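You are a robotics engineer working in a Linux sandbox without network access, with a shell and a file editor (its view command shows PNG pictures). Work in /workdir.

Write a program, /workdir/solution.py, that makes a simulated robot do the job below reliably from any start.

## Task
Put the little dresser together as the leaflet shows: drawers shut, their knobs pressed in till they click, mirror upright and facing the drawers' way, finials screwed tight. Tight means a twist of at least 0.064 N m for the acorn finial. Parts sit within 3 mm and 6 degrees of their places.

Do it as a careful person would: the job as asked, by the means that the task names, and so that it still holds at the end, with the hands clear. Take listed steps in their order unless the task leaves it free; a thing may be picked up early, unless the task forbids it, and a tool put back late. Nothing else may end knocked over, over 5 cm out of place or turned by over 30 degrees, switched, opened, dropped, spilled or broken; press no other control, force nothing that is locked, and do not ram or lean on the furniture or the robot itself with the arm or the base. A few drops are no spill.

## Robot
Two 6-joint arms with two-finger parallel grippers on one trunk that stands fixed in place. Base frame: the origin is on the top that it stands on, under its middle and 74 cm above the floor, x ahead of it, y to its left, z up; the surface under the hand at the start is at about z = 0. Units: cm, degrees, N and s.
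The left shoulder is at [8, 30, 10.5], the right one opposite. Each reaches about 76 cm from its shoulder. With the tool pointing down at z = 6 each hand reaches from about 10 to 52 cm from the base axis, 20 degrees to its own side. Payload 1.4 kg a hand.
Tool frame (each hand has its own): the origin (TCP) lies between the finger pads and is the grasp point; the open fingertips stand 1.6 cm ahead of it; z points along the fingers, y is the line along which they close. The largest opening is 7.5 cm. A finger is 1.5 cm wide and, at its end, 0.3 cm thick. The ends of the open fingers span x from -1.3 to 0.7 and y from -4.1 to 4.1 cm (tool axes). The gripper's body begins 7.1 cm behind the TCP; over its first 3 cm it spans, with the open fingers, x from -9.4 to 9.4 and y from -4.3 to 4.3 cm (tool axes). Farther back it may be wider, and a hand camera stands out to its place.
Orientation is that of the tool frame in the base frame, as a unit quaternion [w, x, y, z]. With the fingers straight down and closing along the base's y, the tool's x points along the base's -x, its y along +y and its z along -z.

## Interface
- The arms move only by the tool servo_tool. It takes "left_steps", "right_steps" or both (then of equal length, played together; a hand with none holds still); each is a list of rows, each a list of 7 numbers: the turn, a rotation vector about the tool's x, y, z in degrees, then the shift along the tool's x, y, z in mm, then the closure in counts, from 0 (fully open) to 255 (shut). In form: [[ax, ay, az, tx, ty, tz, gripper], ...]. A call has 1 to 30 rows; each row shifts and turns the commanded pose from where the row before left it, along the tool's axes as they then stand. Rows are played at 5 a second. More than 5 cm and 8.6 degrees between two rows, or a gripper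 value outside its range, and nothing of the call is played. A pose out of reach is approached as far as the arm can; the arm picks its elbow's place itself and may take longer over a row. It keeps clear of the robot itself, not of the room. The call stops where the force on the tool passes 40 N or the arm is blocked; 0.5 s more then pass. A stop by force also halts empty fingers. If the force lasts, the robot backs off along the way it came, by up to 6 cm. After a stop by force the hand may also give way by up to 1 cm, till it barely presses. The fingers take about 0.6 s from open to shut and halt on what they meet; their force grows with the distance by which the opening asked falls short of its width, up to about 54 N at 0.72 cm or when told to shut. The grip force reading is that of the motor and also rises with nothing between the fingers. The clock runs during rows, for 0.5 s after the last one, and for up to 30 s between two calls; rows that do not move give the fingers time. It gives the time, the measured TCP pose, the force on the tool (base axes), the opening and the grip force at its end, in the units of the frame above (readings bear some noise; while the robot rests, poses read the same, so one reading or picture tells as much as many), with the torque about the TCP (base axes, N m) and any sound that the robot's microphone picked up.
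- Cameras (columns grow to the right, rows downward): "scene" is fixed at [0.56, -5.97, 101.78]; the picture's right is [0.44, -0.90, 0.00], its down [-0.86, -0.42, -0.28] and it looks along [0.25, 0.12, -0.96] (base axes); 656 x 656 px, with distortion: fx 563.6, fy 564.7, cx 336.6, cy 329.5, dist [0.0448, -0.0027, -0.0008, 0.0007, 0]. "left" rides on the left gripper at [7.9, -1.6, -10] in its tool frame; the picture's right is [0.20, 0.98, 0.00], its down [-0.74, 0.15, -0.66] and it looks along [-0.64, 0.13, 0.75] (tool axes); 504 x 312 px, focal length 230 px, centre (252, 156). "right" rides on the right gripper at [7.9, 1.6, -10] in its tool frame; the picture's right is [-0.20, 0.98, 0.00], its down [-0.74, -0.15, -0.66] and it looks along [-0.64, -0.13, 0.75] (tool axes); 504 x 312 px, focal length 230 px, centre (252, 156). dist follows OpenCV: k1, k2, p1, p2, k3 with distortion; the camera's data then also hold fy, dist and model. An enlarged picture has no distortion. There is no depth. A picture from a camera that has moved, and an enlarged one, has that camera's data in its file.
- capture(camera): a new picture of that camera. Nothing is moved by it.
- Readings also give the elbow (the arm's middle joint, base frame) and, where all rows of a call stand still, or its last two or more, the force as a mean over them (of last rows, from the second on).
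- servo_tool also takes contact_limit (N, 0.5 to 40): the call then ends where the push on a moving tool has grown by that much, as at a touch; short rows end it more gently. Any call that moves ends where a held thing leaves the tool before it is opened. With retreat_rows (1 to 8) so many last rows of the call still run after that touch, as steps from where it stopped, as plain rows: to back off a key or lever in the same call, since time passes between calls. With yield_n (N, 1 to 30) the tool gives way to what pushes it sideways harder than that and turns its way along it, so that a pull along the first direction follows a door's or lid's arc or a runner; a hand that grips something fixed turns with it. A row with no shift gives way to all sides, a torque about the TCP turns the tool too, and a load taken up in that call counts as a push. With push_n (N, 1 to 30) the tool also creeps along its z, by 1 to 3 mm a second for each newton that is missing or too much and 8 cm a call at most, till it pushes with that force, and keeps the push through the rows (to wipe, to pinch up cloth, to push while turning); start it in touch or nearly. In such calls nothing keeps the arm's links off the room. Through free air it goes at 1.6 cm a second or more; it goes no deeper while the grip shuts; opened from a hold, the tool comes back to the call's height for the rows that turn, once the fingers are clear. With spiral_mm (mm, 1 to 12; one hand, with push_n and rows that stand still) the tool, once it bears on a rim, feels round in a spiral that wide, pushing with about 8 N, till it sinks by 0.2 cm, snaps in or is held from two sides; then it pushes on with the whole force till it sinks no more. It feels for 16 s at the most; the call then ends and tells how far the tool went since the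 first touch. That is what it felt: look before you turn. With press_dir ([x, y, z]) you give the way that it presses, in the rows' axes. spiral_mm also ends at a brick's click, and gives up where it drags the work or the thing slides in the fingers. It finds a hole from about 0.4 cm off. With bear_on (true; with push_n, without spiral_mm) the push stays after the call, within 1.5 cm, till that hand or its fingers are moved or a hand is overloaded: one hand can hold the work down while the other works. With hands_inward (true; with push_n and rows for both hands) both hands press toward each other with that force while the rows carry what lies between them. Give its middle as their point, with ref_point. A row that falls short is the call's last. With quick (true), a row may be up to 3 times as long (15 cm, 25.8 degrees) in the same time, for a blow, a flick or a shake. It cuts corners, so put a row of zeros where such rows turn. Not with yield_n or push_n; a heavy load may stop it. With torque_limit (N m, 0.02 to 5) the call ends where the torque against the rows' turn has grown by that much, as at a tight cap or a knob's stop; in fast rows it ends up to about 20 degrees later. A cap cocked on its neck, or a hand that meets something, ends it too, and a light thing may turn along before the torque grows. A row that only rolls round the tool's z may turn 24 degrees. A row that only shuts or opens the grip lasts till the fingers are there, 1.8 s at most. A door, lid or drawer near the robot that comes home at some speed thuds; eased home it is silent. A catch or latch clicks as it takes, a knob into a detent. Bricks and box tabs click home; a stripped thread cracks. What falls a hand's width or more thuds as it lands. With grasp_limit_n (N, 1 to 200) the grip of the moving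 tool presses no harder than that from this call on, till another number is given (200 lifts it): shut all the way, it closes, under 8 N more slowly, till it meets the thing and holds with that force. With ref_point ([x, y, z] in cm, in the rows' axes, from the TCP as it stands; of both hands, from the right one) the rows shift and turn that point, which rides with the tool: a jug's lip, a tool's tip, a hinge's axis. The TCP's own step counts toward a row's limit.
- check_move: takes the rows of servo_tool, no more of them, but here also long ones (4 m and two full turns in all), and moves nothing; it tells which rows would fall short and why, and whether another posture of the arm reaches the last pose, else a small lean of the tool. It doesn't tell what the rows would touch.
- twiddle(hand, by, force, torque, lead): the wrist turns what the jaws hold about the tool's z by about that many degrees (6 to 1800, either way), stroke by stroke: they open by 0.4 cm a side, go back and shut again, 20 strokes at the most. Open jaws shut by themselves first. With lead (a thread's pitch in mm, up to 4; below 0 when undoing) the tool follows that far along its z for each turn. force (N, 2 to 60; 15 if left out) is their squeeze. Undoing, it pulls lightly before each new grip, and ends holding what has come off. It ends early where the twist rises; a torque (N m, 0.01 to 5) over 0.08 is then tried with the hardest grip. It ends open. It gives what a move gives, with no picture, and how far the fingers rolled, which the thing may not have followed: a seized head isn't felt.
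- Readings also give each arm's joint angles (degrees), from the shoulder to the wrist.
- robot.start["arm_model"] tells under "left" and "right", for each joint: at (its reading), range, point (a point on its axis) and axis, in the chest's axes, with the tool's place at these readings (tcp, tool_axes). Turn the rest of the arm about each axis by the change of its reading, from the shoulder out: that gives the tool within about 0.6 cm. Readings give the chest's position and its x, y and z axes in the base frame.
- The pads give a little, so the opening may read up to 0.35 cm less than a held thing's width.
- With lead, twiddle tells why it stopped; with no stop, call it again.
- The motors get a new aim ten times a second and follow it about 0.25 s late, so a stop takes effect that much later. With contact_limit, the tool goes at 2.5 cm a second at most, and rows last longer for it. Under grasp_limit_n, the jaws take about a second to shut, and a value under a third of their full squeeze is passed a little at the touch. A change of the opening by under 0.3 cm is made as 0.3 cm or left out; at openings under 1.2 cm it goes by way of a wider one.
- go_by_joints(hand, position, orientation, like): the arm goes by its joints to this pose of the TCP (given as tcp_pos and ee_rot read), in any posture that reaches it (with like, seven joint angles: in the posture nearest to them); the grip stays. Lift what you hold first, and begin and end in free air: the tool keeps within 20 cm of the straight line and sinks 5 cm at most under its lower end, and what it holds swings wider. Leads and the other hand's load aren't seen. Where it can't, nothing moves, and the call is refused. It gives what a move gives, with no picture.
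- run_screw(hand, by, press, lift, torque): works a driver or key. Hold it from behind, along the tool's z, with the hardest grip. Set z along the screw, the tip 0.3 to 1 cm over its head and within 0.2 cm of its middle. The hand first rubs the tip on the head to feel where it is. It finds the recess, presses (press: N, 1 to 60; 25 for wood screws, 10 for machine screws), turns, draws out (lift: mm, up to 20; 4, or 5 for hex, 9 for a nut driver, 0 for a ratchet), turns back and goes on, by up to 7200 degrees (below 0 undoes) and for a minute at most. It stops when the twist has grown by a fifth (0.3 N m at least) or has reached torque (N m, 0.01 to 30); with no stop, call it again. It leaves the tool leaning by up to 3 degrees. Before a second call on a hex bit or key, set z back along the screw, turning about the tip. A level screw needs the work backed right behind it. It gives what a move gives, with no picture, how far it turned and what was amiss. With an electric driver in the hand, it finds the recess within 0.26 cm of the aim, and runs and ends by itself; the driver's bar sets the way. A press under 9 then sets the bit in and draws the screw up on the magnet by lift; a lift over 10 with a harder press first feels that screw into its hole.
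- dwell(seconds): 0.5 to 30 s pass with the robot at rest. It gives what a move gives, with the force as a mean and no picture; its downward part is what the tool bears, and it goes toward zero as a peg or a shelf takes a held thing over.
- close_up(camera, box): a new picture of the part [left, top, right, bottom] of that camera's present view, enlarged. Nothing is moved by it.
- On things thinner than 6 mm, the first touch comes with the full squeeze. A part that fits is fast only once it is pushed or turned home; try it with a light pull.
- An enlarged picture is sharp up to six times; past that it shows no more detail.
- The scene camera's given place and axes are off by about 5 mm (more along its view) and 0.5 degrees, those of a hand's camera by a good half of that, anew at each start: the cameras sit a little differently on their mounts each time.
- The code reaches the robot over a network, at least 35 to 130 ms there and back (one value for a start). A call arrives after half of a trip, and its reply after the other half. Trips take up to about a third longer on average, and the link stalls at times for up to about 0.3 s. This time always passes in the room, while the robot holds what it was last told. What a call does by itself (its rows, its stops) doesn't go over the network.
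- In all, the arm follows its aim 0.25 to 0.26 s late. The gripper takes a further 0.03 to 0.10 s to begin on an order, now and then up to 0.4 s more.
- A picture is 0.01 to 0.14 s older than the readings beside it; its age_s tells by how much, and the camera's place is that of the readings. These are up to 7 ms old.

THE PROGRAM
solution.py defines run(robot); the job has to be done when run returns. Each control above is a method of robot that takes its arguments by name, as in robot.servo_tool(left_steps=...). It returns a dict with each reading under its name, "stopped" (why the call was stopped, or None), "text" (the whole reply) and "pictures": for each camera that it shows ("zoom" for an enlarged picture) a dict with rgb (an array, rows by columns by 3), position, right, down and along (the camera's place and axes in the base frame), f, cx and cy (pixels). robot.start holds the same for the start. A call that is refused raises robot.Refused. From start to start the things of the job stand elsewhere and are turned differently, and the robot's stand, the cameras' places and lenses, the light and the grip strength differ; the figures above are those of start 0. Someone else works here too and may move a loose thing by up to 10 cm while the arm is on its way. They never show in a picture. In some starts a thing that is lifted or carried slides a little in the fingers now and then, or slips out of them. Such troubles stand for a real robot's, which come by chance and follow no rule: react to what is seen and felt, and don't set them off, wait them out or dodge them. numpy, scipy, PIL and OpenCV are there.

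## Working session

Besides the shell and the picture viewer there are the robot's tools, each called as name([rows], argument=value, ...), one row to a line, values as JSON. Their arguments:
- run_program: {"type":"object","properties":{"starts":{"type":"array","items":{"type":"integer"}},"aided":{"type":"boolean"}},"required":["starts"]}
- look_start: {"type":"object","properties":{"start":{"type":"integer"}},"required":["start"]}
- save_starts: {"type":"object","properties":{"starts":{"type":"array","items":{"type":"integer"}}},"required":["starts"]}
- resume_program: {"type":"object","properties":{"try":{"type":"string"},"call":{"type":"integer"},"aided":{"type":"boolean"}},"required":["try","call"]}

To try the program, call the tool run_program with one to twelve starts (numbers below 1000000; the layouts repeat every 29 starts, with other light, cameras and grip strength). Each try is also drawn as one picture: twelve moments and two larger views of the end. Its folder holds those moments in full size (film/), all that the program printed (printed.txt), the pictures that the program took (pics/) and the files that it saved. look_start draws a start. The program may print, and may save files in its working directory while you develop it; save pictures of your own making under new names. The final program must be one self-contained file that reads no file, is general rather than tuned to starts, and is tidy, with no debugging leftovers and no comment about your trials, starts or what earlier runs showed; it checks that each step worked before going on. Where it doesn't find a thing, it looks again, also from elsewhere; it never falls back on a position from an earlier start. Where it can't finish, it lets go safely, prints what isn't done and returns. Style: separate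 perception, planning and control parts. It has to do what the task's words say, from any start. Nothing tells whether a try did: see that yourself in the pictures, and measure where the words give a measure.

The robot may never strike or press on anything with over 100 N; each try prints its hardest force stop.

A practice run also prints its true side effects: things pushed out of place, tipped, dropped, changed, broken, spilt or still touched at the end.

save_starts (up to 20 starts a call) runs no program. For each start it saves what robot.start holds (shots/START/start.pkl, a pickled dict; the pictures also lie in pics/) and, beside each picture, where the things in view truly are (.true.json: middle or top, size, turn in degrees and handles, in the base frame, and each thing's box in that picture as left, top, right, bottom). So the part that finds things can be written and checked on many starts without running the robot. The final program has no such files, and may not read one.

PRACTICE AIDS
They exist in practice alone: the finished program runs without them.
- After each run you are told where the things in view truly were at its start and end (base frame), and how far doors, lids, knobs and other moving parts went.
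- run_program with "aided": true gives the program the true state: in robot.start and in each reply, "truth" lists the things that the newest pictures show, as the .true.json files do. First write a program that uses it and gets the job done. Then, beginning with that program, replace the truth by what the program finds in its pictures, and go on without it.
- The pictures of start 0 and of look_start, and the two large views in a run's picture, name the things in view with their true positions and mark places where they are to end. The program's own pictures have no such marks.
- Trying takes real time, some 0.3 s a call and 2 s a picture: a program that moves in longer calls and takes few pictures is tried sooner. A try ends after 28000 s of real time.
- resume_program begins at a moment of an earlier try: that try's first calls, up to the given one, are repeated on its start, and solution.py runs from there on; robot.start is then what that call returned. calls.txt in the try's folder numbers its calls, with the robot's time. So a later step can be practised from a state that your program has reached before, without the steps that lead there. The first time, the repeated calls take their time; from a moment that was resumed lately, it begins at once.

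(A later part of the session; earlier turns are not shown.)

```bash
cd /workdir; cat src/35_bench.py
```

```text
class Part(Node):
    """A thing on the bench. It is unknown, lies loose or in its holder, is held, or is fitted to the dresser."""

    def __init__(self, kind):
        super().__init__(kind.name, shape=kind.shape)
        self.kind, self.known, self.fitted, self.play, self.pivot = kind, False, False, None, np.eye(4)

    @property
    def middle(self):
        return apply(self.pose, self.shape.middle)

    @property
    def corners(self):
        return apply(self.pose, self.shape.corners)

    def angle_to(self, frame):
        return angle_between(self.pose[:3, 2], frame[:3, 2]) if self.kind.turned else distance(self.pose, frame)[1]

    def lay(self, frame):
        """Notes that it lies loose at about this pose."""
        self.parent, self.local, self.known, self.fitted, self.play = None, frame.copy(), True, False, None
        self.loosen()

    def ride(self, parent, frame, play, pivot=np.eye(4)):
        """Notes that it sits in or on something, with some play (cm, degrees) about a frame given in its own."""
        self.parent, self.known, self.fitted, self.play, self.pivot = parent, True, False, play, pivot
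        self.place(frame)
        self.loosen()

    def loosen(self, scale=1.0):
        """Allows for the ways in which it can lie otherwise than thought."""
        if self.play:
            self.doubt(*(scale * np.array(spread) for spread in self.play), self.pose @ self.pivot)
        elif self.kind.turned:
            along = unit(self.pose[:3, 2] * (1, 1, 0) + (1e-3, 0, 0))
            self.doubt((0.3 * scale, 0.3 * scale, 0.12), (0, 4 * scale, 5 * scale),
                       pose(self.middle, np.c_[along, np.cross(EZ, along), EZ]))
        else:
            self.doubt((0.25 * scale, 0.25 * scale, 0.01), (0.05, 0.05, 1.2 * scale), pose(self.middle))


class Bench:
    """What is known of the board and the parts, and the looking that keeps it up to date."""

    def __init__(self, link):
        self.link, self.start = link, link.robot.start['pictures']
        self.overhead = Node('scene camera', camera_pose(self.start['scene']))
        self.board, self.chest = Part(BOARD), Part(CHEST)
        self.kit = [Part(kind) for kind, *_ in KIT]
        self.drawers, self.knobs, (self.rail,), self.posts, (self.mirror,) = (
            [part for part in self.kit if part.kind is kind] for kind in (DRAWER, KNOB, RAIL, POST, MIRROR))
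        self.finials = [Part(FINIAL), Part(FINIAL)]
        self.parts = [self.board, self.chest] + self.kit + self.finials

    def known(self):
        return [part for part in self.parts if part.known]

    def scene(self):
        return self.known() + [hand.node for hand in self.link.hands]

    def support(self, points):
        """Height of the board or the table under points."""
        local = apply(inverse(self.board.pose), points)
        return BOARD_TOP * ((np.abs(local[..., 0]) < 36) & (np.abs(local[..., 1]) < 15))

    def resting(self, part):
        """The pose in which a part comes to lie when it is let go where it is."""
        frame = part.pose
        if part.kind.turned:
            attitude = min(part.kind.attitudes, key=lambda other: abs(other[2, 2] - frame[2, 2]))
            yaw = np.degrees(np.arctan2(frame[0, 2], -frame[1, 2]))
        else:
            attitude = max(part.kind.attitudes, key=lambda other: other[2, :3] @ frame[2, :3])
            yaw = yaw_of(frame[:3, :3] @ attitude[:3, :3].T)
        return flat(*part.middle[:2], self.support(part.middle), yaw) @ attitude

    def view(self, hand=None, box=None, picture=None):
        """A picture from a hand or, with none, from the scene camera."""
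        picture = picture or self.link.picture(hand.side if hand else 'scene', box)
        screens = [other.spheres()[0] + (0, 0, 0, 0.4) for other in self.link.hands if other is not hand]
        return View(picture, hand.camera if hand else self.overhead, np.vstack(screens))

    def close_view(self, hand, points, least=130):
        """An enlarged picture round some points, or None if they are not in the camera's field."""
        wide = View(self.start[hand.side if hand else 'scene'], hand.camera if hand else self.overhead)
        pixels, depths = wide.project(np.asarray(points))
        pixels = pixels[(depths > 3) & wide.inside(pixels, -30)]
        if not len(pixels):
            return None
        size = wide.size * np.clip(max((np.ptp(pixels, axis=0) + 30) / wide.size), least / wide.size[0], 1)
        corner = np.clip((pixels.min(0) + pixels.max(0) - size) / 2, 0, wide.size - size)
        return self.view(hand, np.r_[corner, corner + size])

    def measure(self, views, subjects=()):
        """Fits the cameras' carriers and the subjects to some views. Returns the subjects that were recognised."""
        hands = [hand for hand in self.link.hands if any(view.camera is hand.camera for view in views)]
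        carriers = [hand.node for hand in hands] + [self.overhead] * any(view.camera is self.overhead for view in views)
        parts = list(subjects) + [part for part in (self.board, self.chest) if part.known and part not in subjects]
        widened = False
        while True:
            pairs = [(view, part) for view in views for part in parts if self._may_show(view, part)]
            fit = Fit(carriers + [part for part in subjects if part in parts], self.scene())
            for carrier in carriers:
                fit.hunt([(view, part) for view, part in pairs if carrier in view.camera.chain()
                          and carrier not in part.chain()], [carrier])
            for part in fit.free[len(carriers):]:
                fit.hunt([(view, shown) for view, shown in pairs if part in shown.chain()], [part])
            fit.refine(pairs)
            evidence = {part: fit.evidence(part) for part in parts}
            absent = [part for part, (share, count) in evidence.items() if count and share < 0.33]
            if not absent:
                break
            fit.undo()
            if widened:
                parts = [part for part in parts if part not in absent]
            else:
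                widened = True
                for hand in hands:
                    hand.distrust()
        for hand in hands:
            hand.learn(fit.cov_of(hand.node))
        self.last_fit = fit
        return [part for part in subjects if part in parts and evidence[part][1] >= 20]

    @staticmethod
    def _may_show(view, part):
        pixel, depth = view.project(part.middle)
        return depth > -part.shape.radius and (depth < 2 * part.shape.radius
                                               or view.inside(pixel, -1.5 * part.shape.radius * view.focal[0] / depth))

    def calibrate(self, hand, view):
        """Finds how a hand's camera sits on its mount, from the edges of the fingers."""
        size, view.size = view.size, np.minimum(view.size, (view.size[0], 225))
        fit = Fit([hand.camera], [hand.node])
        fit.hunt([(view, hand.node)])
        fit.refine([(view, hand.node)])
        view.size = size
        if fit.evidence()[0] < 0.35:
            fit.undo()

    def find_board(self):
        """Finds the board with the kit in its holders, and the hands' true places beside it, in the first pictures."""
        solids = list(BOARD.shape.solids)
        for kind, home, *_ in KIT:
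            solids += [Solid(*np.split(apply(home, solid.corners), 2), solid.material) for solid in kind.shape.solids]
        views = [self.view(hand, picture=self.start[hand.side]) for hand in self.link.hands]
        overhead = self.view(picture=self.start['scene'])
        for hand, view in zip(self.link.hands, views):
            self.calibrate(hand, view)
        maps = [ColourMap(view, [hand.node for hand in self.link.hands]) for view in [overhead] + views]
        spots = np.stack(np.meshgrid(np.arange(24, 41, 0.8), np.arange(-8, 13, 0.8), 0), -1).reshape(-1, 3)
        guesses = likely_poses(maps, Shape(solids), CORK, [turn(EZ, yaw) for yaw in range(-104, -75, 2)], spots, 45, 1)
        if not guesses:
            raise Trouble('the board was not found')
        self.board.lay(guesses[0][1])
        for part, (_, home, cm, degrees) in zip(self.kit, KIT):
            part.ride(self.board, self.board.pose @ home, (cm, degrees))
        self.board.loosen(3)
        self.overhead.doubt(0.3, 0.3)
        fit = Fit([self.board, self.overhead], self.scene())
        pairs = [(overhead, part) for part in self.known()]
        fit.hunt(pairs, [self.board])
        fit.refine(pairs)
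        self.overhead.doubt(0.1, 0.1)
        for view in views:
            self.measure([view], [part for part in self.kit if part.shape.radius > 4])
        return [overhead] + views

    def find(self, part, views, centre, radius):
        """Searches some views for a part that lies loose within a radius of a point."""
        kind, part.known = part.kind, False
        maps = [ColourMap(view, self.scene()) for view in views]
        step = float(np.clip(kind.shape.radius / 8, 0.35, 1.0))
        spots = np.stack(np.meshgrid(*[np.arange(-radius, radius, step)] * 2, 0), -1).reshape(-1, 3)
        spots = spots[np.linalg.norm(spots, axis=1) < radius] + (centre[0], centre[1], 0)
        spots[:, 2] = self.support(spots)
        height = apply(kind.attitudes[0], kind.shape.middle)[2] * EZ
        votes = [m.vote(spots + height, kind.colour) for m in maps]
        if kind is not MIRROR:
            spots = spots[np.max([chance * usable for chance, usable in votes], 0) > 0.4]
        yaws = range(0, 360, 30 if kind.turned else 10)
        attitudes = [turn(EZ, yaw) @ attitude for attitude in kind.attitudes
                     for yaw in ([0] if kind.turned and attitude[2, 2] > 0.99 else yaws)]
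        best = 0.42, None
        for colours, frame in likely_poses(maps, kind.shape, kind.colour, attitudes, spots, 9 if kind.turned else 16):
            part.lay(frame)
            part.loosen(2.5)
            fit, pairs = Fit([part], self.scene()), [(view, part) for view in views]
            fit.hunt(pairs)
            fit.refine(pairs)
            share, count = fit.evidence()
            if count >= 10 and share + 0.15 * min(colours - 0.4, 0.4) > best[0]:
                best = share + 0.15 * min(colours - 0.4, 0.4), part.pose
        part.known = best[1] is not None
        if part.known:
            part.lay(best[1])
        self.last_score = best[0]
        return part.known
```

```bash
cd /workdir; cat src/40_plan.py
```

```text
# ======================================================================================================
# Planning: kinematics, clearances and paths
# ======================================================================================================

DOWN = pose(axes=np.diag([-1.0, 1.0, -1.0]))
JOINTS = [0, 1, 3, 4, 5, 6]
SQUARE = np.array([0.0, 0.0, 90.0, 90.0, 90.0, 0.0])
JOINT_AXES = np.array([EZ, EY, EY, EY, EX, EZ])
OPEN = 7.5
MAST = np.array([((-9, -6, 0), (6, 6, 12)), ((-30, -4, 12), (2, 4, 90))], float)
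FINGERTIP = np.array([-0.1, 0.0, 1.7])


def tool_at(position, heading, tilt=0.0):
    """Tool pose with the fingers down, then raised by tilt toward heading. The camera is on the other side."""
    return pose(position) @ turn(EZ, heading) @ turn(EY, -tilt) @ DOWN


class Kinematics:
    """One arm. Joint angles are counted from the square posture, about the axes JOINT_AXES."""

    def __init__(self, model, chest):
        at, points, axes = (np.array(model[key], float)[JOINTS] for key in ('at', 'point', 'axis'))
        motion, self.points, self.signs = np.eye(4), np.zeros((6, 3)), np.zeros(6)
        for i in range(6):
            self.points[i] = apply(motion, points[i]) + chest
            self.signs[i] = np.sign(motion[:3, :3] @ axes[i] @ JOINT_AXES[i])
            motion = motion @ turn_about(points[i], axes[i], SQUARE[i] - at[i])
        self.points[:, 1] = self.points[0, 1]
        self.points[4, 0] = self.points[5, 0] = self.points[3, 0]
        self.tool = pose(apply(motion, model['tcp']) + chest) @ DOWN
        self.tool[1, 3] = self.points[0, 1]
        self.limits = np.sort((np.array(model['range'], float)[JOINTS] - SQUARE[:, None]) * self.signs[:, None], 1)

    def from_readings(self, angles):
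        return (np.array(angles, float)[JOINTS] - SQUARE) * self.signs

    def links(self, joints):
        """For postures (n by 6), the motion of each link from the square posture (n by 6 by 4 by 4)."""
        joints = np.radians(np.atleast_2d(joints))
        steps = np.tile(np.eye(4), (len(joints), 6, 1, 1))
        for i, axis in enumerate(JOINT_AXES.argmax(1)):
            a, b = (axis + 1) % 3, (axis + 2) % 3
            steps[:, i, a, a] = steps[:, i, b, b] = np.cos(joints[:, i])
            steps[:, i, b, a], steps[:, i, a, b] = np.sin(joints[:, i]), -np.sin(joints[:, i])
            steps[:, i, :3, 3] = self.points[i] - steps[:, i, :3, :3] @ self.points[i]
            if i:
                steps[:, i] = steps[:, i - 1] @ steps[:, i]
        return steps

    def forward(self, joints):
        tools = self.links(joints)[:, 5] @ self.tool
        return tools if np.ndim(joints) > 1 else tools[0]

    def jacobian(self, joints):
        """Shift (cm) and turn (radians) of the tool, in base axes, for each degree of each joint."""
        links = self.links(joints)[0]
        axes = np.einsum('iab,ib->ia', links[:, :3, :3], JOINT_AXES)
        points = np.einsum('iab,ib->ia', links[:, :3, :3], self.points) + links[:, :3, 3]
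        return np.radians(np.c_[np.cross(axes, (links[5] @ self.tool)[:3, 3] - points), axes].T)

    def solve(self, tools):
        """The posture for each tool pose, whatever the joint limits; NaN where it is too far."""
        base, shoulder, elbow, pitch, wrist = self.points[:5]
        motion = np.asarray(tools) @ inverse(self.tool)
        centre = motion[..., :3, :3] @ wrist + motion[..., :3, 3] - base
        azimuth = np.arctan2(centre[..., 1], centre[..., 0])
        cos, sin = np.cos(azimuth)[..., None], np.sin(azimuth)[..., None]
        row_x = cos * motion[..., 0, :3] + sin * motion[..., 1, :3]
        row_y = cos * motion[..., 1, :3] - sin * motion[..., 0, :3]
        slope = np.arctan2(row_x[..., 2], motion[..., 2, 2])
        drop = pitch[2] - wrist[2]
        out = np.hypot(centre[..., 0], centre[..., 1]) + drop * np.sin(slope) - (shoulder - base)[0]
        up = centre[..., 2] + drop * np.cos(slope) - (shoulder - base)[2]
        upper, fore = norm(elbow - shoulder), norm(pitch - elbow)
        bend = (out ** 2 + up ** 2 - upper ** 2 - fore ** 2) / (2 * upper * fore)
        bend = np.arccos(np.where(np.abs(bend) < 1, bend, np.nan))
        lean = np.arctan2(out, up) - np.arctan2(fore * np.sin(bend), upper + fore * np.cos(bend))
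        bend = bend - np.arctan2((pitch - elbow)[0], (pitch - elbow)[2])
        return wrap(np.degrees(np.stack([azimuth, lean, bend, slope - lean - bend, -np.arcsin(np.clip(row_y[..., 2], -1, 1)),
                                         np.arctan2(row_y[..., 0], row_y[..., 1])], -1)))

    def nearest(self, tools, offset=0.0):
        """Postures within the joint limits for some tool poses. Where need be, the tool leans to keep its place."""
        tools = np.array(tools)
        for _ in range(4):
            wanted = self.solve(tools)
            joints = np.clip(wanted, self.limits[:, 0] + offset + 1.5, self.limits[:, 1] + offset - 1.5)
            if not (np.abs(joints - wanted) > 0.1).any():
                break
            tools[:, :3, :3] = self.forward(joints)[:, :3, :3]
        return joints

    def slack(self, joints):
        """Degrees left to the nearest joint limit; below zero if the posture is impossible."""
        room = np.minimum(joints - self.limits[:, 0], self.limits[:, 1] - joints).min(-1)
        return np.where(np.isnan(room), -99.0, room)


def beads(start, end, count, radius):
    return np.c_[np.linspace(start, end, count), np.full(count, radius)]


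def finger_beads(gap):
    """Spheres that fill both fingers, in the tool's frame."""
    rows = []
    for z, back, count, thick in ((1.45, -0.7, 4, 0.32), (0.9, -1.25, 4, 0.42), (0.3, -1.85, 5, 0.52), (-0.4, -2.5, 5, 0.64),
                                  (-1.2, -3.2, 5, 0.85), (-2.1, -4.1, 5, 1.2), (-3.2, -5.3, 5, 1.7), (-4.7, -8.2, 6, 2.3)):
        for side in (-1, 1):
            y = side * (gap + thick) / 2
            rows.append(beads((0.65 - thick / 2, y, z), (back + thick / 3, y, z), count, thick / 2))
    return np.vstack(rows)


def gripper_beads(gap, camera_y):
    """Spheres that fill the gripper's body and its camera, in the tool's frame."""
    width = max(3.1, gap / 2 + 1.4)
    return np.vstack([beads((-0.5, y, -6.6), (-8.3, y, -6.6), 5, 1.45) for y in np.linspace(-width, width, 5)]
                     + [beads((-4.4, 0, -10), (-4.4, 0, -13), 2, 3.6), beads((-8.4, 0, -9.5), (-8.4, 0, -9.5), 1, 2.2),
                        beads((0, 0.3 * camera_y, -11.5), (6.5, camera_y, -11.2), 5, 1.1),
                        beads((8.7, 1.1 * camera_y, -10.9), (8.7, 1.1 * camera_y, -10.9), 1, 2.1)])


def moved_beads(frames, spheres):
    """Spheres (m by 4) carried by frames (n by 4 by 4), as n by m by 4."""
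    result = np.empty((len(frames), len(spheres), 4))
    result[..., :3] = spheres[:, :3] @ frames[:, :3, :3].transpose(0, 2, 1) + frames[:, None, :3, 3]
    result[..., 3] = spheres[:, 3]
    return result


def bead_gaps(a, b):
    """Least gap between two sets of spheres, for each of n postures."""
    squares = np.sum(a[..., :3] ** 2, -1)[..., :, None] + np.sum(b[..., :3] ** 2, -1)[..., None, :]
    apart = np.sqrt(np.maximum(squares - 2 * a[..., :3] @ np.swapaxes(b[..., :3], -1, -2), 0))
    return ((apart - b[..., None, :, 3]).min(-1) - a[..., 3]).min(-1)


def box_gaps(spheres, obstacles, horizon=2.5):
    """Least gap between spheres (n by m by 4) and the obstacles, each a pose with boxes (k by low, high by 3)."""
    centres, radii = np.ascontiguousarray(spheres[..., :3].reshape(-1, 3).T), spheres[..., 3].ravel()
    gaps, reach = np.full(len(radii), horizon), radii + horizon
    for frame, boxes in obstacles:
        local = frame[:3, :3].T @ centres - (frame[:3, 3] @ frame[:3, :3])[:, None]
        low, high = boxes[:, 0].T[..., None], boxes[:, 1].T[..., None]
        near = np.flatnonzero(np.maximum(low.min(1) - local, local - high.max(1)).max(0) < reach)
        if len(near):
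            beyond = np.maximum(low - local[:, None, near], local[:, None, near] - high)
            apart = np.sqrt(np.sum(np.maximum(beyond, 0) ** 2, 0)) + np.minimum(beyond.max(0), 0)
            gaps[near] = np.minimum(gaps[near], apart.min(0) - radii[near])
    return gaps.reshape(spheres.shape[:2]).min(1)


class Body:
    """The room that one arm takes up."""

    def __init__(self, kinematics, camera_y):
        self.kinematics, self.camera_y = kinematics, camera_y
        base, shoulder, elbow, pitch, wrist = kinematics.points[:5]
        self.parts = [(0, np.vstack([beads(base - 3 * EZ, base, 2, 4.3), beads(shoulder, shoulder, 1, 4.8)])),
                      (1, beads(shoulder + 5 * EZ, elbow - 4 * EZ, 6, 3.7)),
                      (2, np.vstack([beads(elbow, elbow + (3, 0, 5), 2, 5.2), beads(elbow + (8, 0, 6), pitch, 6, 3.8)])),
                      (3, np.vstack([beads(wrist + 4.5 * EX, wrist + 7.3 * EX, 2, 3.8), beads(wrist, pitch + (4, 0, -2), 2, 3.8)]))]

    def spheres(self, joints, gap):
        """Spheres of the arm, of the gripper's body and of the fingers, and the tool's poses."""
        links = self.kinematics.links(joints)
        tools = links[:, 5] @ self.kinematics.tool
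        arm = np.concatenate([moved_beads(links[:, link], spheres) for link, spheres in self.parts], 1)
        return arm, moved_beads(tools, gripper_beads(gap, self.camera_y)), moved_beads(tools, finger_beads(gap)), tools


class Room:
    """What one arm has to keep clear of, for a given opening and load.

    The robot guards itself by its readings, which lie an offset from the truth; guarded are the spheres that it sees."""

    def __init__(self, body, obstacles, others, gap, load, touchable, offset, guarded):
        self.body, self.obstacles, self.others, self.gap, self.load = body, obstacles, others, gap, load
        self.touchable, self.offset, self.guarded = touchable, offset, guarded

    def clearance(self, joints):
        """Least gap for each posture. The arm and the gripper's body are asked for more than fingers and load."""
        joints = np.atleast_2d(joints)
        slack = self.body.kinematics.slack(joints - self.offset)
        result = np.minimum(slack, -1.0)
        valid = slack >= 0
        if valid.any():
            arm, gripper, fingers, tools = self.body.spheres(joints[valid], self.gap)
            if self.load is not None:
                fingers = np.concatenate([fingers, moved_beads(tools, self.load)], 1)
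            hand, bulk = np.concatenate([gripper, fingers[:, ::3]], 1), np.concatenate([arm[:, 3:], gripper], 1)
            result[valid] = np.min([box_gaps(bulk, self.obstacles + self.touchable) - 0.3, box_gaps(fingers, self.obstacles),
                                    bead_gaps(hand, arm[:, :9]) + 0.3,
                                    bead_gaps(np.concatenate([arm, hand], 1), self.others) - 0.3], 0)
            valid &= result > 0
        if valid.any():
            read = np.concatenate(self.body.spheres(joints[valid] - self.offset, self.gap)[:2], 1)
            gaps = np.minimum(bead_gaps(read, self.guarded), box_gaps(read, [(np.eye(4), MAST)]))
            result[valid] = np.minimum(result[valid], 1.0 + 1.5 * gaps)
        return result

    def roughly(self, joints):
        """A quick upper limit to the clearance, from the far corners of the gripper alone."""
        corners = np.array([(0, 0, 1.3, 0.3), (8.7, self.body.camera_y, -10.9, 2.0), (-8.3, 0, -6.6, 1.4), (-4.4, 0, -19, 3.5)])
        spheres = moved_beads(self.body.kinematics.forward(joints), corners)
        return np.minimum(box_gaps(spheres, self.obstacles), bead_gaps(spheres, self.others[::2]))

    def between(self, a, b, step=1.2):
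        """Postures on the straight way through joint space, about a step (cm) apart."""
        count = int(np.abs(b - a) @ [0.8, 0.8, 0.6, 0.5, 0.35, 0.2] / step / 1.4) + 2
        return np.linspace(a, b, count)

    def passable(self, a, b, margin):
        postures = self.between(a, b)
        return all(len(part) == 0 or self.clearance(part).min() >= margin for part in (postures[3::6], postures))

    def path(self, start, goal, margin):
        """Postures that lead from start to goal by straight moves with a margin all round, or None."""
        lines = []
        for end in (start, goal):
            way_out = self.way_out(end, margin)
            if way_out is None:
                return None
            lines.append([end] + list(self._line(end, np.linspace(0, 1, int(norm(way_out) + 1.99))[1:, None] * way_out)))
        middle = self._search(lines[0][-1], lines[1][-1], margin - 0.05)
        return None if middle is None else lines[0][:-1] + middle + lines[1][-2::-1]

    def _line(self, joints, shifts):
        kinematics = self.body.kinematics
        tools = np.tile(kinematics.forward(joints), (len(shifts), 1, 1))
        tools[:, :3, 3] += shifts
        return kinematics.nearest(tools, self.offset)

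    def way_out(self, joints, margin, least=0.0, sideways=True):
        """A short straight shift of the tool from a tight place to one with the margin, or None."""
        here = self.clearance(joints)[0]
        if here >= margin and not least:
            return np.zeros(3)
        back = -self.body.kinematics.forward(joints)[:3, 2]
        directions = [back, EZ, unit(back + EZ)] + [unit(EZ * up + flat(0, 0, 0, a)[:3, 0]) for up in (1, 0) for a in range(0, 360, 45)]
        lengths, best = np.arange(0.5, 9, 0.5), (np.inf, None)
        for index, direction in enumerate(directions):
            if index == 3 and (best[0] < 8 or not sideways):
                break
            gaps = self.clearance(self._line(joints, lengths[:, None] * direction))
            free = (gaps >= margin) & (lengths >= least)
            if free.any():
                end = int(np.argmax(free))
                cost = np.sum(np.maximum(margin - gaps[:end], 0)) + 30 * max(0, min(here, 0.5) - gaps[:end + 1].min())
                if cost < best[0]:
                    best = cost, direction * lengths[end]
        return best[1]

    def retreat(self, joints, least):
        """The shift that draws the fingers off a thing, backward or upward."""
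        backs = (self.way_out(joints, margin, least, False) for margin in (1.6, 0.8, 0.1))
        return next((back for back in backs if back is not None), -4 * self.body.kinematics.forward(joints)[:3, 2])

    def _search(self, start, goal, margin):
        if self.passable(start, goal, margin):
            return [start, goal]
        detours = [[self._line(end, [rise * EZ])[0] for end in (start, goal)] for rise in (4, 8, 12, 17)]
        detours += [[end + share * np.array([0, -14, -12, -10, 0, 0]) for end in (start, goal)] for share in (0.5, 1.0)]
        for first, second in detours + list(itertools.product(*zip(*detours[1::2]))):
            way = [start, first, second, goal]
            if self.clearance([first, second]).min() >= margin and all(self.passable(a, b, margin) for a, b in zip(way, way[1:])):
                return self._shortened(way, margin)
        random = np.random.default_rng(0)
        low = np.minimum(start, goal) - [25, 30, 30, 35, 25, 30]
        high = np.maximum(start, goal) + [25, 15, 15, 10, 25, 30]
        trees = [[[start]], [[goal]]]
        for count in range(300):
            grown, other = trees[count % 2], trees[1 - count % 2]
            aim = random.uniform(low, high)
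            branch = min(grown, key=lambda way: norm(way[-1] - aim))
            postures = self.between(branch[-1], aim)[1:]
            blocked = np.flatnonzero(self.clearance(postures) < margin + 0.1)
            reached = blocked[0] - 2 if len(blocked) else len(postures) - 1
            if reached < 0:
                continue
            grown.append(branch + [postures[reached]])
            partner = min(other, key=lambda way: norm(way[-1] - postures[reached]))
            if self.passable(postures[reached], partner[-1], margin):
                way = grown[-1] + partner[::-1]
                return self._shortened(way[::-1] if count % 2 else way, margin)
        return None

    def _shortened(self, way, margin):
        result, index = [way[0]], 0
        while index < len(way) - 1:
            index = next(k for k in range(len(way) - 1, index, -1) if k == index + 1 or self.passable(way[index], way[k], margin))
            result.append(way[index])
        return result


def paced(kinematics, way, pace):
    """Postures, one for each row, along a way through joint space; they slow down at its corners and its ends."""
    steps = np.diff(way, axis=0)
    ways = unit(steps)
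    corners = [0] + [i + 1 for i in range(len(steps) - 1) if ways[i] @ ways[i + 1] < 0.85] + [len(steps)]
    rows = []
    for first, last in zip(corners, corners[1:]):
        dense = np.vstack([way[first]] + [np.linspace(way[i], way[i + 1], 4)[1:] for i in range(first, last)])
        tools = kinematics.forward(dense)
        cosines = (np.einsum('nab,nab->n', tools[1:, :3, :3], tools[:-1, :3, :3]) - 1) / 2
        lengths = np.max([np.linalg.norm(np.diff(tools[:, :3, 3], axis=0), axis=1) / 3.2,
                          np.degrees(np.arccos(np.clip(cosines, -1, 1))) / 6.0, np.abs(np.diff(dense, axis=0)).max(1) / 6.0], 0)
        total = np.r_[0, np.cumsum(lengths + 1e-9)]
        times = np.linspace(0, 1, int(total[-1] / pace) + 3)[1:]
        marks = total[-1] * (0.3 * times + 0.7 * times ** 2 * (3 - 2 * times))
        rows += list(np.column_stack([np.interp(marks, total, column) for column in dense.T]))
    return np.array(rows)
```

```bash
cd /workdir; cat src/45_planner.py
```

```text
LIFT = 3.2
REST = np.array([0.0, -28.0, 22.0, -24.0, 0.0, 0.0])

# The table, the arms' foot plates and the wall in the base frame; what stands behind the board in its frame.
FURNITURE = np.vstack([MAST, [((-30, -90, -9), (110, 90, 0)), ((-1, 20, 0), (13, 40, 1)), ((-1, -40, 0), (13, -20, 1)),
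                              ((-30, 58, 0), (110, 90, 90))]])
BACKDROP = np.array([((-50, 15.8, 0), (-10, 40, 11.5))]
                    + [((-12, 15.8 + step, 0), (48, 40, 2.67 * (step + 1))) for step in range(10)], float)


class Choice:
    """A hand, a grip, and the part's poses when it is taken and when it is let go."""

    def __init__(self, score, hand, grip, start, end):
        self.score, self.hand, self.grip, self.start, self.end = score, hand, grip, start, end


class Planner:
    """Chooses grips, viewpoints and routes among the things on the bench."""

    SPARE = 1.4

    def __init__(self, bench):
        self.bench, self.hands = bench, bench.link.hands

    def obstacles(self, without=()):
        bench, held = self.bench, [hand.load for hand in self.hands]
        found = [(np.eye(4), FURNITURE), (bench.board.pose, BACKDROP)]
        if not bench.chest.known:
            found.append((bench.board.pose, np.array([((-18, -17, 0), (18, 15, 9.5))], float)))
        return found + [(part.pose, part.kind.boxes) for part in bench.known() if part not in without and part not in held]

    def room(self, hand, gap=None, without=(), touchable=(), alone=False):
        """The room for a hand as it is now. With alone, it is empty and the other arm is taken to be out of the way."""
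        others, guarded = (hand.other.body.parts[0][1],) * 2 if alone else (hand.other.bulk(), hand.other.as_read())
        load = None if alone or not hand.load else moved_beads(hand.load.local[None], hand.load.kind.beads)[0]
        return Room(hand.body, self.obstacles(tuple(without) + tuple(touchable)), others, hand.gap if gap is None else gap,
                    load, [(part.pose, part.kind.boxes) for part in touchable], hand.offset, guarded)

    def rate(self, hand, part, grips, frames, present=False, ample=0.6):
        """How well each grip suits each of some poses of the part; below zero, not at all. Present, it lies there now."""
        tools = np.array(frames)[None] @ np.array([grip.tool for grip in grips]).reshape(-1, 1, 4, 4)
        joints = hand.kinematics.solve(tools)
        slack = hand.kinematics.slack(joints - hand.offset)
        widths = np.broadcast_to(np.array([grip.width for grip in grips])[:, None], slack.shape)
        scores = np.full(slack.shape, -99.0)
        for width in np.unique(widths):
            chosen = (widths == width) & (slack > 3) & (tools[..., 2, 2] < 0.1)
            if chosen.any():
                room = self.room(hand, width + self.SPARE, alone=True, without=[part] * (not present or part.kind.turned))
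                gaps = room.clearance(joints[chosen])
                if present:
                    fingers = moved_beads(tools[chosen], finger_beads(width))
                    gaps = np.minimum(gaps, box_gaps(fingers, self.obstacles([part])))
                scores[chosen] = np.where(gaps > 0.05, 1 + 0.6 * np.minimum(gaps / ample, 1) + np.minimum(slack[chosen], 15) / 30, -99)
        return scores - part.kind.turned * tools[..., 2, 1] ** 2 - 0.15 * (1 + tools[..., 2, 2])

    @staticmethod
    def spun(part, frame, lying):
        """The poses that are as good as a given one. A turned part that lies is taken from its sides."""
        if not part.kind.turned:
            return [frame]
        if not lying or abs(frame[2, 2]) > 0.9:
            return [frame @ turn(EZ, spin) for spin in range(0, 360, 15)]
        level = np.degrees(np.arctan2(frame[2, 1], frame[2, 0]))
        return [frame @ turn(EZ, level + half + lean) for half in (0, 180) for lean in (0, -15, 15, -30, 30)]

    def choose(self, part, ends, hands, start=None, setting_down=False, liking=None):
        """The best way to take a part from where it lies, or from a start, through other poses with one grip; or None."""
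        best = None
        for hand in hands:
            starts = self.spun(part, part.pose if start is None else start, True)
            taking = self.rate(hand, part, part.kind.grips, starts, start is None)
            usable = np.flatnonzero(taking.max(1) > 0)
            lifted = self.rate(hand, part, [part.kind.grips[i] for i in usable], [shift(z=LIFT) @ frame for frame in starts], ample=1.6)
            taking = np.minimum(taking[usable], lifted)
            grips, taking = [part.kind.grips[i] for i in usable[taking.max(1) > 0]], taking[taking.max(1) > 0]
            variants = [self.spun(part, end, setting_down) for end in ends]
            total = np.min([self.rate(hand, part, grips, frames) for frames in variants], 0)
            for index, variant in zip(*np.nonzero(total > 0)):
                grip, end = grips[index], variants[-1][variant]
                score = total[index, variant] + taking[index].max() - grip.cost + (liking(end @ grip.tool) if liking else 0)
                if best is None or score > best.score:
                    best = Choice(score, hand, grip, starts[taking[index].argmax()], end)
        return best

    def station(self, part, ends, hands):
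        """How to move a part to a place from which one of some hands can bring it to its ends; or None."""
        bench, best = self.bench, (0, None)
        others = [(other.pose, other.kind.boxes) for other in bench.known() if other not in (part, bench.board)]
        places = [bench.board.pose @ home for kind, home, *_ in KIT if kind is part.kind]
        for place in places:
            if box_gaps(moved_beads(place[None], part.kind.beads), others)[0] < 0.5 or distance(place, part.pose)[0] < 1:
                continue
            second = self.choose(part, ends, hands, start=place)
            first = second and self.choose(part, [shift(z=3) @ place, place], self.hands, setting_down=True)
            if first and min(first.score, second.score) > best[0]:
                best = min(first.score, second.score), first
        return best[1]

    def vantage(self, hand, points, spheres=np.zeros((2, 0, 4)), **wishes):
        """A posture, clear of some spheres, from which a hand's camera sees some points; or None."""
        target, kinematics = np.mean(points, 0), hand.kinematics
        bearing = np.degrees(np.arctan2(*(target - kinematics.points[0])[1::-1]))
        turns = np.array([turn(EZ, bearing + heading) @ turn(EX, lean) @ tool_at((0, 0, 0), 0, tilt)
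                          for heading in range(-120, 121, 15) for lean in (-30, 0, 30) for tilt in range(-30, 61, 15)])
        spots = apply(hand.camera.local, [far * unit((right, down, 1)) for far in (18, 22, 27, 34)
                                          for right in (-0.5, 0, 0.5) for down in (-0.38, -0.15)])
        tools = np.repeat(turns, len(spots), 0)
        tools[:, :3, 3] = target - np.einsum('nab,mb->nma', turns[:, :3, :3], spots).reshape(-1, 3)
        joints = np.vstack([hand.posture, kinematics.solve(tools)])
        moves = np.abs(joints - hand.posture).max(1)
        return self._best_view(hand, self.room(hand), joints, 0.15 * (moves < 0.1) - moves / 300, points, spheres, **wishes)

    def brace(self, hand, seat, spheres):
        """A posture in which a hand's shut fingers bear on the chest's top behind a seat, and its camera sees that seat."""
        chest = self.bench.chest
        line = apply(inverse(chest.pose), seat.entry)[0]
        spots = [(line + aside, y, CHEST_TOP) for aside in (0, -2.5, 2.5, -5, 5, -8, 8) for y in (-3.5, -1.5, 0.3, 3.4, 4.5)
                 if abs(line + aside) < (10 if y < -1 else 6)]
        turns = [turn(EZ, heading) @ turn(EX, lean) @ tool_at((0, 0, 0), 0, tilt) for heading in range(0, 360, 15)
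                 for lean in (-20, -10, 0, 10, 20) for tilt in (-20, -10, 0, 10, 20)]
        tools = np.array([chest.pose @ pose(spot) @ turned @ pose(-FINGERTIP) for spot in spots for turned in turns])
        joints = hand.kinematics.solve(tools)
        scores = -0.15 * np.repeat(np.abs(np.array(spots)[:, 0] - line), len(turns)) - 4 * (1 + tools[:, 2, 2])
        scores[hand.kinematics.slack(joints - hand.offset) < 9] = np.nan
        room = self.room(hand, 0.0, touchable=[chest])
        return self._best_view(hand, room, joints, scores, seat.landmarks(), spheres, toward=seat.way_in, blind=2.0)

    def _best_view(self, hand, room, joints, scores, points, spheres, across=None, toward=None, blind=9.0):
        """Of some postures with their scores, the free one with the best view of some points.

        The view is better near, at right angles to across and along toward. Blind is the cost of none at all."""
        points, kinematics = np.asarray(points), hand.kinematics
        room.others, room.guarded = np.vstack([room.others, spheres[0]]), np.vstack([room.guarded, spheres[1]])
        usable = (kinematics.slack(joints) > 3) & (np.abs(joints[:, 0]) < 100) & (joints[:, 1] > -35) & np.isfinite(scores)
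        usable[usable] = room.roughly(joints[usable]) > 1.8
        joints, scores = joints[usable], scores[usable]
        tools = kinematics.forward(joints)
        cameras = tools @ hand.camera.local
        rays = points.mean(0) - cameras[:, :3, 3]
        far, rays = np.linalg.norm(rays, axis=1), unit(rays)
        local = np.einsum('nab,na->nb', cameras[:, :3, :3], rays)
        outside = (np.abs(local[:, 0]) > 0.75 * local[:, 2]) | (np.abs(local[:, 1] + 0.2 * local[:, 2]) > 0.33 * local[:, 2])
        scores = scores - far / 14 - blind * outside
        scores += (0 if across is None else -1.5 * (rays @ unit(across)) ** 2) + (0 if toward is None else 1.5 * rays @ unit(toward))
        order, best = np.argsort(-scores)[:1500], (-np.inf, None)
        screens, fingers = np.vstack([*hand.other.spheres(), spheres[0]]), finger_beads(room.gap)
        for batch in np.array_split(order, len(order) // 80 + 1):
            if len(batch) and scores[batch[0]] > best[0]:
                for index in batch[room.clearance(joints[batch]) > 1.6][::2]:
                    if scores[index] > best[0]:
                        hiding = np.vstack([screens, moved_beads(tools[index, None], fingers)[0]])
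                        best = max(best, (scores[index] + 2.5 * (self._seen(cameras[index, :3, 3], points, hiding) - 1), index))
        return None if best[1] is None else joints[best[1]]

    def _seen(self, eye, points, screens):
        """The share of the points that nothing hides from an eye."""
        far, rays = np.linalg.norm(points - eye, axis=1), unit(points - eye)
        standing = [part for part in self.bench.known() if part not in [hand.load for hand in self.hands]]
        return np.mean(np.minimum(cast(standing, eye, rays)[0] + 0.5, screened(screens, eye, rays)) > far)

    def chest_route(self):
        """Poses that lead the chest, clear of the kit, to where both arms can work on it; none if it is there."""
        bench, board = self.bench, self.bench.board.pose
        local = inverse(board) @ bench.chest.pose
        now = np.r_[local[:2, 3], yaw_of(local)]
        ahead = float(np.clip(apply(inverse(board), (34, board[1, 3], 0))[1], -3, 5))
        outline = np.array([(x, y, 1.5, 0) for x in np.linspace(-11.4, 11.4, 17) for y in np.linspace(-5.7, 5.7, 9)
                            if abs(x) > 11 or abs(y) > 5.5])
        obstacles = [(part.pose, part.kind.boxes) for part in bench.known() if part is not bench.chest]
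        small = [(part.pose, part.kind.boxes) for part in bench.finials if part.known]

        def frames(states):
            return np.array([board @ flat(x, y, BOARD_TOP, yaw) for x, y, yaw in states])

        def leg(a, b):
            return list(np.linspace(a, b, int(max(norm(b[:2] - a[:2]) / 0.7, abs(b[2] - a[2]) / 4)) + 2)[1:])

        def cramped(states):
            return 10 * np.sum(1.2 - box_gaps(moved_beads(frames(states), outline), obstacles, 1.2))

        def unhandy(state):
            return 0.3 * abs(state[0]) + cramped([state]) + 4 - box_gaps(moved_beads(frames([state]), outline), small)[0]

        goal = min((np.array([x, ahead, 0.0]) for x in (0, -1, -2, -3)), key=unhandy)
        if abs(now[2]) < 6 and abs(now[0] - goal[0]) < 2 and abs(now[1] - goal[1]) < 2 and unhandy(now) < unhandy(goal) + 1.5:
            return []
        routes = []
        for yaw in {0.0, 360.0 * np.sign(now[2]) * (abs(now[2]) > 140)}:
            for x, y in itertools.product((-3, -1.5, 0, 1.5), (-3, 0, 3)):
                for share in (0.0, 0.4):
                    marks = [now, np.r_[x, y, now[2] + share * (yaw - now[2]) / 2], np.r_[x, y, yaw - share * (yaw - now[2]) / 2],
                             np.r_[goal[:2], yaw]]
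                    routes.append(sum((leg(a, b) for a, b in zip(marks, marks[1:])), []))
            routes.append(leg(now, np.r_[goal[:2], yaw]))
        return list(frames(min(routes, key=lambda states: len(states) + 2 * cramped(states[::2]))))

    def drag(self, route):
        """The hand and grip that can lead the chest farthest along a route, with the poses that it reaches."""
        chest, best = self.bench.chest, (0, None)
        grips = [grip for grip in chest.kind.grips if grip.tool[2, 2] < -0.999 and grip.tool[2, 3] > 9.3]
        for hand, grip in itertools.product(self.hands, grips):
            joints = hand.kinematics.solve(np.array([chest.pose] + route) @ grip.tool)
            gaps = self.room(hand, grip.width + self.SPARE, without=[chest], alone=True).clearance(joints)
            slack = hand.kinematics.slack(joints - hand.offset)
            count = int(np.argmin(np.r_[(gaps > 1.0) & (slack > 5), False])) - 1
            score = count + min(gaps[:count + 1].min(initial=9), 3) / 6 + min(slack[:count + 1].min(initial=40), 40) / 80
            if count > 0 and score > best[0]:
                best = score, Choice(score, hand, grip, chest.pose, route[:count])
        return best[1]
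```

```bash
cd /workdir; cat src/50_control.py
```

```text
# ======================================================================================================
# Control: moving soft arms exactly
# ======================================================================================================

STIFFNESS = np.radians([80.0, 80.0, 80.0, 10.0, 10.0, 10.0])


class Trouble(Exception):
    """A step did not work."""


class Blocked(Trouble):
    """The robot has cut a move short."""


class Offsets:
    """How far the true joint angles lie from their readings, in a state of posture, travel and push.

    A Gaussian process with shares for the joints' zeros, the arm's footing, bending, play and give under load."""

    ZEROS, BENDING, PLAY, GIVE = np.array([1.5, 1.5, 1.5, 1.5, 1.5, 2.0]), 0.33, 0.13, 0.07
    FOOTING = np.r_[0.65, 0.65, 0.5, np.radians([0.5, 0.5, 0.5])]

    def __init__(self, kinematics):
        self.kinematics, self.samples, self.rest = kinematics, [], np.zeros(6)

    def state(self, joints, travel, push):
        """Rows of joint values: the three given, then what each error of the footing amounts to."""
        lever = pose(self.kinematics.points[0] - self.kinematics.forward(joints)[:3, 3])
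        footing = np.linalg.lstsq(self.kinematics.jacobian(joints), twist_matrix(lever) * self.FOOTING, rcond=1e-3)[0]
        return np.vstack([joints, travel, push, footing.T])

    def _kernel(self, a, b):
        apart = a[:, None, :3] - b[None, :, :3]
        near = np.exp(-0.5 * np.sum((apart[:, :, 0] / (35, 30, 30, 35, 35, 70)) ** 2, 2))
        values = self.ZEROS ** 2 + self.BENDING ** 2 * near[..., None] + self.PLAY ** 2 * np.exp(-np.abs(apart[:, :, 1]) / 1.5)
        values += self.GIVE ** 2 * a[:, None, 2] * b[None, :, 2] * np.exp(-np.abs(apart[:, :, 2]) / 6)
        blocks = np.einsum('abi,ij->aibj', values, np.eye(6)) + np.einsum('aki,bkj->aibj', a[:, 3:], b[:, 3:])
        return blocks.reshape(6 * len(a), 6 * len(b))

    def predict(self, state):
        mean, prior = self.rest - self.GIVE * state[2], self._kernel(state[None], state[None])
        if not self.samples:
            return mean, prior
        cross = self._kernel(state[None], self.states)
        return mean + cross @ self.weights, prior - cross @ self.precision @ cross.T

    def learn(self, state, before, after):
        """Keeps what a picture added, given the mean and covariance before and after it."""
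        (mean, cov), (new_mean, new_cov) = before, after
        information = np.linalg.inv(new_cov) - np.linalg.inv(cov)
        pull = np.linalg.solve(new_cov, new_mean) - np.linalg.solve(cov, mean) + information @ (self.GIVE * state[2])
        fading = np.linalg.inv(np.eye(6) + information * 0.03 ** 2)
        information, pull = fading @ information, fading @ pull
        if self.samples and norm(self.samples[-1][0][:3] - state[:3]) < 0.3:
            _, earlier, earlier_pull = self.samples.pop()
            information, pull = information + earlier, pull + earlier_pull
        self.samples.append((state, information, pull))
        if len(self.samples) > 30:
            postures = np.array([sample[0][0] for sample in self.samples])
            self.samples.pop(int(np.argmin([np.abs(postures[i + 1:] - postures[i]).max(1).min() for i in range(26)])))
        self.states, information = np.array([s[0] for s in self.samples]), block_diag(*[s[1] for s in self.samples])
        gain = np.linalg.inv(np.eye(len(information)) + information @ self._kernel(self.states, self.states))
        self.weights, self.precision = gain @ np.concatenate([s[2] for s in self.samples]), gain @ information
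        self.rest = self.rest + new_mean - self.predict(state)[0]


class Leads:
    """How far a command has to run ahead of each joint: its sag, and its friction in the way that it moves."""

    def __init__(self):
        self.values = np.c_[np.zeros(6), (0.4, 0.75, 0.9, 1.0, 0.8, 0.85)]
        self.cov = np.tile(np.diag([0.5 ** 2, 0.2 ** 2]), (6, 1, 1))

    @property
    def friction(self):
        return self.values[:, 1]

    def lead(self, ways):
        return self.values[:, 0] + self.friction * ways

    def unsettle(self, degrees):
        self.cov[:, 0, 0] += degrees ** 2

    def learn(self, joint, way, lead):
        row = np.array([1.0, way])
        gain = self.cov[joint] @ row / (row @ self.cov[joint] @ row + 0.15 ** 2)
        self.values[joint] += gain * np.clip(lead - row @ self.values[joint], -1.5, 1.5)
        self.cov[joint] -= np.outer(gain, row @ self.cov[joint]) - np.diag([0.05 ** 2, 0.02 ** 2])


class Link:
    """The robot's calls. Every reply brings both hands up to date."""

    def __init__(self, robot):
        self.robot, self.sounds = robot, []
        self.left, self.right = self.hands = [Hand(self, side, robot.start) for side in ('left', 'right')]

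    def call(self, name, **arguments):
        try:
            reply = getattr(self.robot, name)(**arguments)
        except self.robot.Refused as refusal:
            raise Trouble(f'{name} was refused: {refusal}') from refusal
        for hand in self.hands:
            hand.read(reply)
        self.sounds += [word for word in ('click', 'thud', 'crack') if word in str(reply.get('text', '')).lower()]
        return reply

    def picture(self, camera, box=None):
        if box is None:
            return self.call('capture', camera=camera)['pictures'][camera]
        return self.call('close_up', camera=camera, box=[float(side) for side in box])['pictures']['zoom']

    def play(self, commands, **options):
        """Plays lists of commanded postures, one for each hand that moves."""
        aims = {hand: hand.aims(postures) for hand, postures in commands.items()}
        count = max(len(poses) for poses in aims.values())
        for start in range(0, count - 1, 30):
            chunks = {hand: (poses + poses[-1:] * count)[start:min(start + 31, count)] for hand, poses in aims.items()}
            reply = self.call('servo_tool', **{hand.side + '_steps': hand.rows(poses) for hand, poses in chunks.items()}, **options)
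            short = re.search(r'row (\d+): ([^;]*); short by ([\d.]+) cm and ([\d.]+) deg', str(reply.get('text', '')))
            for hand, poses in chunks.items():
                hand.command = poses[-1]
                if reply.get('stopped'):
                    hand.aim_anew(hand.kinematics.forward(hand.joints))
                elif short and 'meet' in short[2]:
                    ends = poses[int(short[1]) - 1:int(short[1]) + 1]
                    missing = np.max(np.array(short.groups()[2:], float) / np.maximum(distance(*ends), 1e-3))
                    hand.aim_anew(blend(*ends, 1 - min(missing, 1)))
                elif short:
                    hand.aim_anew(hand.command if np.abs(hand.push).max() < 5 else hand.kinematics.forward(hand.joints))
            if reply.get('stopped') or short and ('meet' in short[2] or float(short[3]) > 1):
                raise Blocked(f'a move was cut short: {reply.get("stopped") or short[2]}')


class Hand:
    """One arm. Postures and poses that it is given are true ones; it allows for its offsets, sag and friction."""

    def __init__(self, link, side, start):
        self.link, self.side = link, side
        self.kinematics = Kinematics(start['arm_model'][side], np.array(start['chest position']))
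        self.offsets, self.leads, self.travel, self.closure = Offsets(self.kinematics), Leads(), np.zeros(6), 0
        self.joints = self.kinematics.from_readings(start[side + '_joint angles'])
        self.node, self.gap, self.load = Node(side + ' hand'), None, None
        self.command, self.bracing = self.kinematics.forward(self.joints), None
        self.read(start)
        self.camera = Node(side + ' camera', inverse(self.command) @ camera_pose(start['pictures'][side]), parent=self.node)
        self.camera.doubt(0.2, 0.3)
        self.body = Body(self.kinematics, self.camera.local[1, 3])

    @property
    def other(self):
        return self.link.right if self is self.link.left else self.link.left

    @property
    def pose(self):
        return self.node.pose

    @property
    def posture(self):
        return self.joints + self.offset

    def read(self, reply):
        if self.side + '_joint angles' not in reply:
            return
        joints = self.kinematics.from_readings(reply[self.side + '_joint angles'])
        gap = float(reply[self.side + '_finger_gap'])
        if gap != self.gap:
            self.gap, self.node.shape = gap, finger_shape(gap)
        self.travel = self.travel + np.abs(joints - self.joints)
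        self.joints = joints
        self._locate()

    @property
    def push(self):
        """By how much each joint's command leads beyond what friction explains."""
        lead = np.nan_to_num(self.kinematics.solve(self.command) - self.joints - self.leads.lead(0))
        return lead - np.clip(lead, -self.leads.friction, self.leads.friction)

    @property
    def state(self):
        return self.offsets.state(self.joints, self.travel, self.push)

    def _locate(self):
        self.offset, self.offset_cov = self.offsets.predict(self.state)
        self.node.local = self.kinematics.forward(self.posture)
        jacobian = self._tool_jacobian()
        self.node.cov = jacobian @ self.offset_cov @ jacobian.T

    def distrust(self):
        """Widens the doubt about its pose, until the next reading."""
        self.offset_cov, self.node.cov = 6 * self.offset_cov, 6 * self.node.cov

    def _tool_jacobian(self):
        axes = self.pose[:3, :3].T
        return block_diag(axes, axes) @ self.kinematics.jacobian(self.posture)

    def learn(self, cov):
        """Takes in the pose that a fit has given the hand's node."""
        back = np.linalg.inv(self._tool_jacobian())
        after = self.offset + back @ difference(self.kinematics.forward(self.posture), self.pose), back @ cov @ back.T
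        self.offsets.learn(self.state, (self.offset, self.offset_cov), after)
        self._locate()

    def reach(self, tool):
        """The posture for a pose of the tool, or the nearest that the joints allow."""
        return self.kinematics.nearest([tool], self.offset)[0]

    def spheres(self):
        """The arm with the gripper's body, and the fingers."""
        arm, gripper, fingers, _ = self.body.spheres(self.posture[None], self.gap)
        return np.vstack([arm[0], gripper[0]]), fingers[0]

    def as_read(self):
        """The arm with the gripper's body where the robot takes them to be."""
        return np.concatenate(self.body.spheres(self.joints[None], self.gap)[:2], 1)[0]

    def bulk(self):
        """Spheres that fill all of it, with its load."""
        arm, fingers = self.spheres()
        load = moved_beads(self.load.pose[None], self.load.kind.beads)[0, ::3] if self.load else np.zeros((0, 4))
        return np.vstack([arm, fingers[::2], load])

    def aims(self, postures):
        """Commanded poses, from the present one through some postures, at most a row apart."""
        aims, limits = [self.command], self.kinematics.limits
        for goal in self.kinematics.forward(np.clip(np.atleast_2d(postures), limits[:, 0] + 0.3, limits[:, 1] - 0.3)):
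            cm, degrees = distance(aims[-1], goal)
            aims += [blend(aims[-1], goal, share) for share in np.linspace(0, 1, int(max(cm / 4.8, degrees / 8.4)) + 2)[1:]]
        return aims

    def rows(self, aims):
        steps = [difference(a, b) for a, b in zip(aims, aims[1:])]
        return [np.r_[np.degrees(step[3:]), 10 * step[:3]].tolist() + [self.closure] for step in steps]

    def aim_anew(self, command):
        """Gives the command as a whole pose, for the robot has changed it on the way."""
        self.command = command
        self.leads.unsettle(1.0)
        orientation = np.roll(Rotation.from_matrix(command[:3, :3]).as_quat(), 1)
        with contextlib.suppress(Trouble):
            self.link.call('go_by_joints', hand=self.side, position=command[:3, 3].tolist(), orientation=orientation.tolist())

    def bending(self, force, point=None):
        """The lead of each joint that makes the tool press with a force (N, base axes) at a point."""
        arm = np.zeros(3) if point is None else point - self.pose[:3, 3]
        return np.degrees(self.kinematics.jacobian(self.posture).T @ np.r_[force, np.cross(arm, force)]) / 100 / STIFFNESS

    def commands(self, postures):
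        """Commands that make the joints pass through true postures, and the way that each joint moves."""
        shares = np.linspace(0, 1, len(postures))[:, None]
        moved = np.abs(np.diff(np.vstack([self.posture, postures]), axis=0)).sum(0)
        final = self.offsets.predict(self.offsets.state(postures[-1] - self.offset, self.travel + moved, self.push))[0]
        aims = postures - self.offset - shares * (final - self.offset)
        padded = np.vstack([self.joints, aims, aims[-1]])
        ways = np.clip((padded[2:] - padded[:-2]) / 0.02, -1, 1) * (moved > 0.1)
        ways[-1] = ways[max(len(ways) - 2, 0)]
        staying = np.clip(self.kinematics.solve(self.command), *(self.joints + self.leads.lead(way) for way in (-0.6, 0.6)))
        return np.where(moved > 0.1, aims + self.leads.lead(ways), staying), ways

    def follow(self, way, pace=1.0, free=True):
        """Goes along a list of postures. A move through free air also teaches the leads."""
        postures = paced(self.kinematics, np.vstack([self.posture, way]), pace)
        commands, ways = self.commands(postures)
        start, wanted = self.joints, postures[-1] - self.posture
        self.link.play({self: np.vstack([commands, commands[-1]])})
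        if free and np.abs(self.push).max() > 3.5:
            self.aim_anew(self.kinematics.forward(self.joints + self.leads.lead(0)))
            raise Blocked(f'something holds the {self.side} arm back')
        if free:
            self.leads.unsettle(min(0.4, 0.1 + 0.01 * norm(self.joints - start)))
            steady = np.all(ways[-4:] * ways[-1] > 0.5, 0) & (np.abs(wanted) > 0.1)
            for joint in np.flatnonzero(steady):
                self.leads.learn(joint, np.sign(ways[-1, joint]), commands[-1, joint] - self.joints[joint])

    def line(self, *tools):
        """Postures along straight lines through tool poses."""
        line = [self.pose]
        for tool in tools:
            cm, degrees = distance(line[-1], tool)
            line += [blend(line[-1], tool, share) for share in np.linspace(0, 1, int(max(cm, degrees / 4)) + 2)[1:]]
        way = self.kinematics.nearest(line[1:], self.offset)
        if not np.isfinite(way).all() or distance(self.kinematics.forward(way[-1]), tools[-1])[0] > 1.5:
            raise Trouble('a pose is out of reach')
        return way

    def glide(self, *tools, pace=0.25, free=True):
        self.follow(self.line(*tools), pace, free)

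    def settle(self, tool, point=None, tolerance=0.08, tries=4):
        """Glides to a pose, and again while a point that rides with the tool (base frame, as it will lie) is off."""
        local = np.zeros(3) if point is None else apply(inverse(tool), point)
        for _ in range(tries):
            if norm(apply(self.pose, local) - apply(tool, local)) < tolerance and distance(self.pose, tool)[1] < 1.2:
                break
            self.glide(tool)

    def pressing(self, tool, force, point, sway=0.0, rows=8, since=0.0):
        """Commands that go to a pose while a force at a point grows from the share since. Sway circles it sideways."""
        shares = np.linspace(0, 1, rows + 1)[1:]
        across = unit(np.cross(force, (0.8, 0.1, 0.6)))
        angles, radii = np.arange(rows) * np.radians(55), sway * np.minimum(np.minimum(3 * shares, 6 * (1 - shares)), 1)
        circle = radii[:, None] * (np.outer(np.cos(angles), across) + np.outer(np.sin(angles), np.cross(unit(force), across)))
        tools = [pose(aside) @ blend(self.pose, tool, min(2 * share, 1)) for aside, share in zip(circle, shares)]
        return self.commands(self.kinematics.solve(tools))[0] + np.outer(since + (1 - since) * shares, self.bending(force, point))

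    def press(self, *arguments, **options):
        commands = self.pressing(*arguments, **options)
        self.link.play({self: np.vstack([commands, commands[-1]])})

    def easing(self):
        """Commands that take the push off every joint."""
        now, slack = self.kinematics.solve(self.command), self.joints + self.leads.lead(0)
        return np.linspace(now, slack, int(np.abs(slack - now).max() / 2.5) + 3)[1:]

    def relax(self):
        self.link.play({self: self.easing()})

    def set_gap(self, gap, force=None):
        """Opens or shuts the fingers, pressing no harder than force."""
        self.closure = int(np.clip(round((1 - (gap + 0.04) / OPEN) * 255), 0, 255)) if gap > 0 else 255
        options = {} if force is None else {'grasp_limit_n': force}
        self.link.play({self: [self.kinematics.solve(self.command)] * 2}, **options)
```

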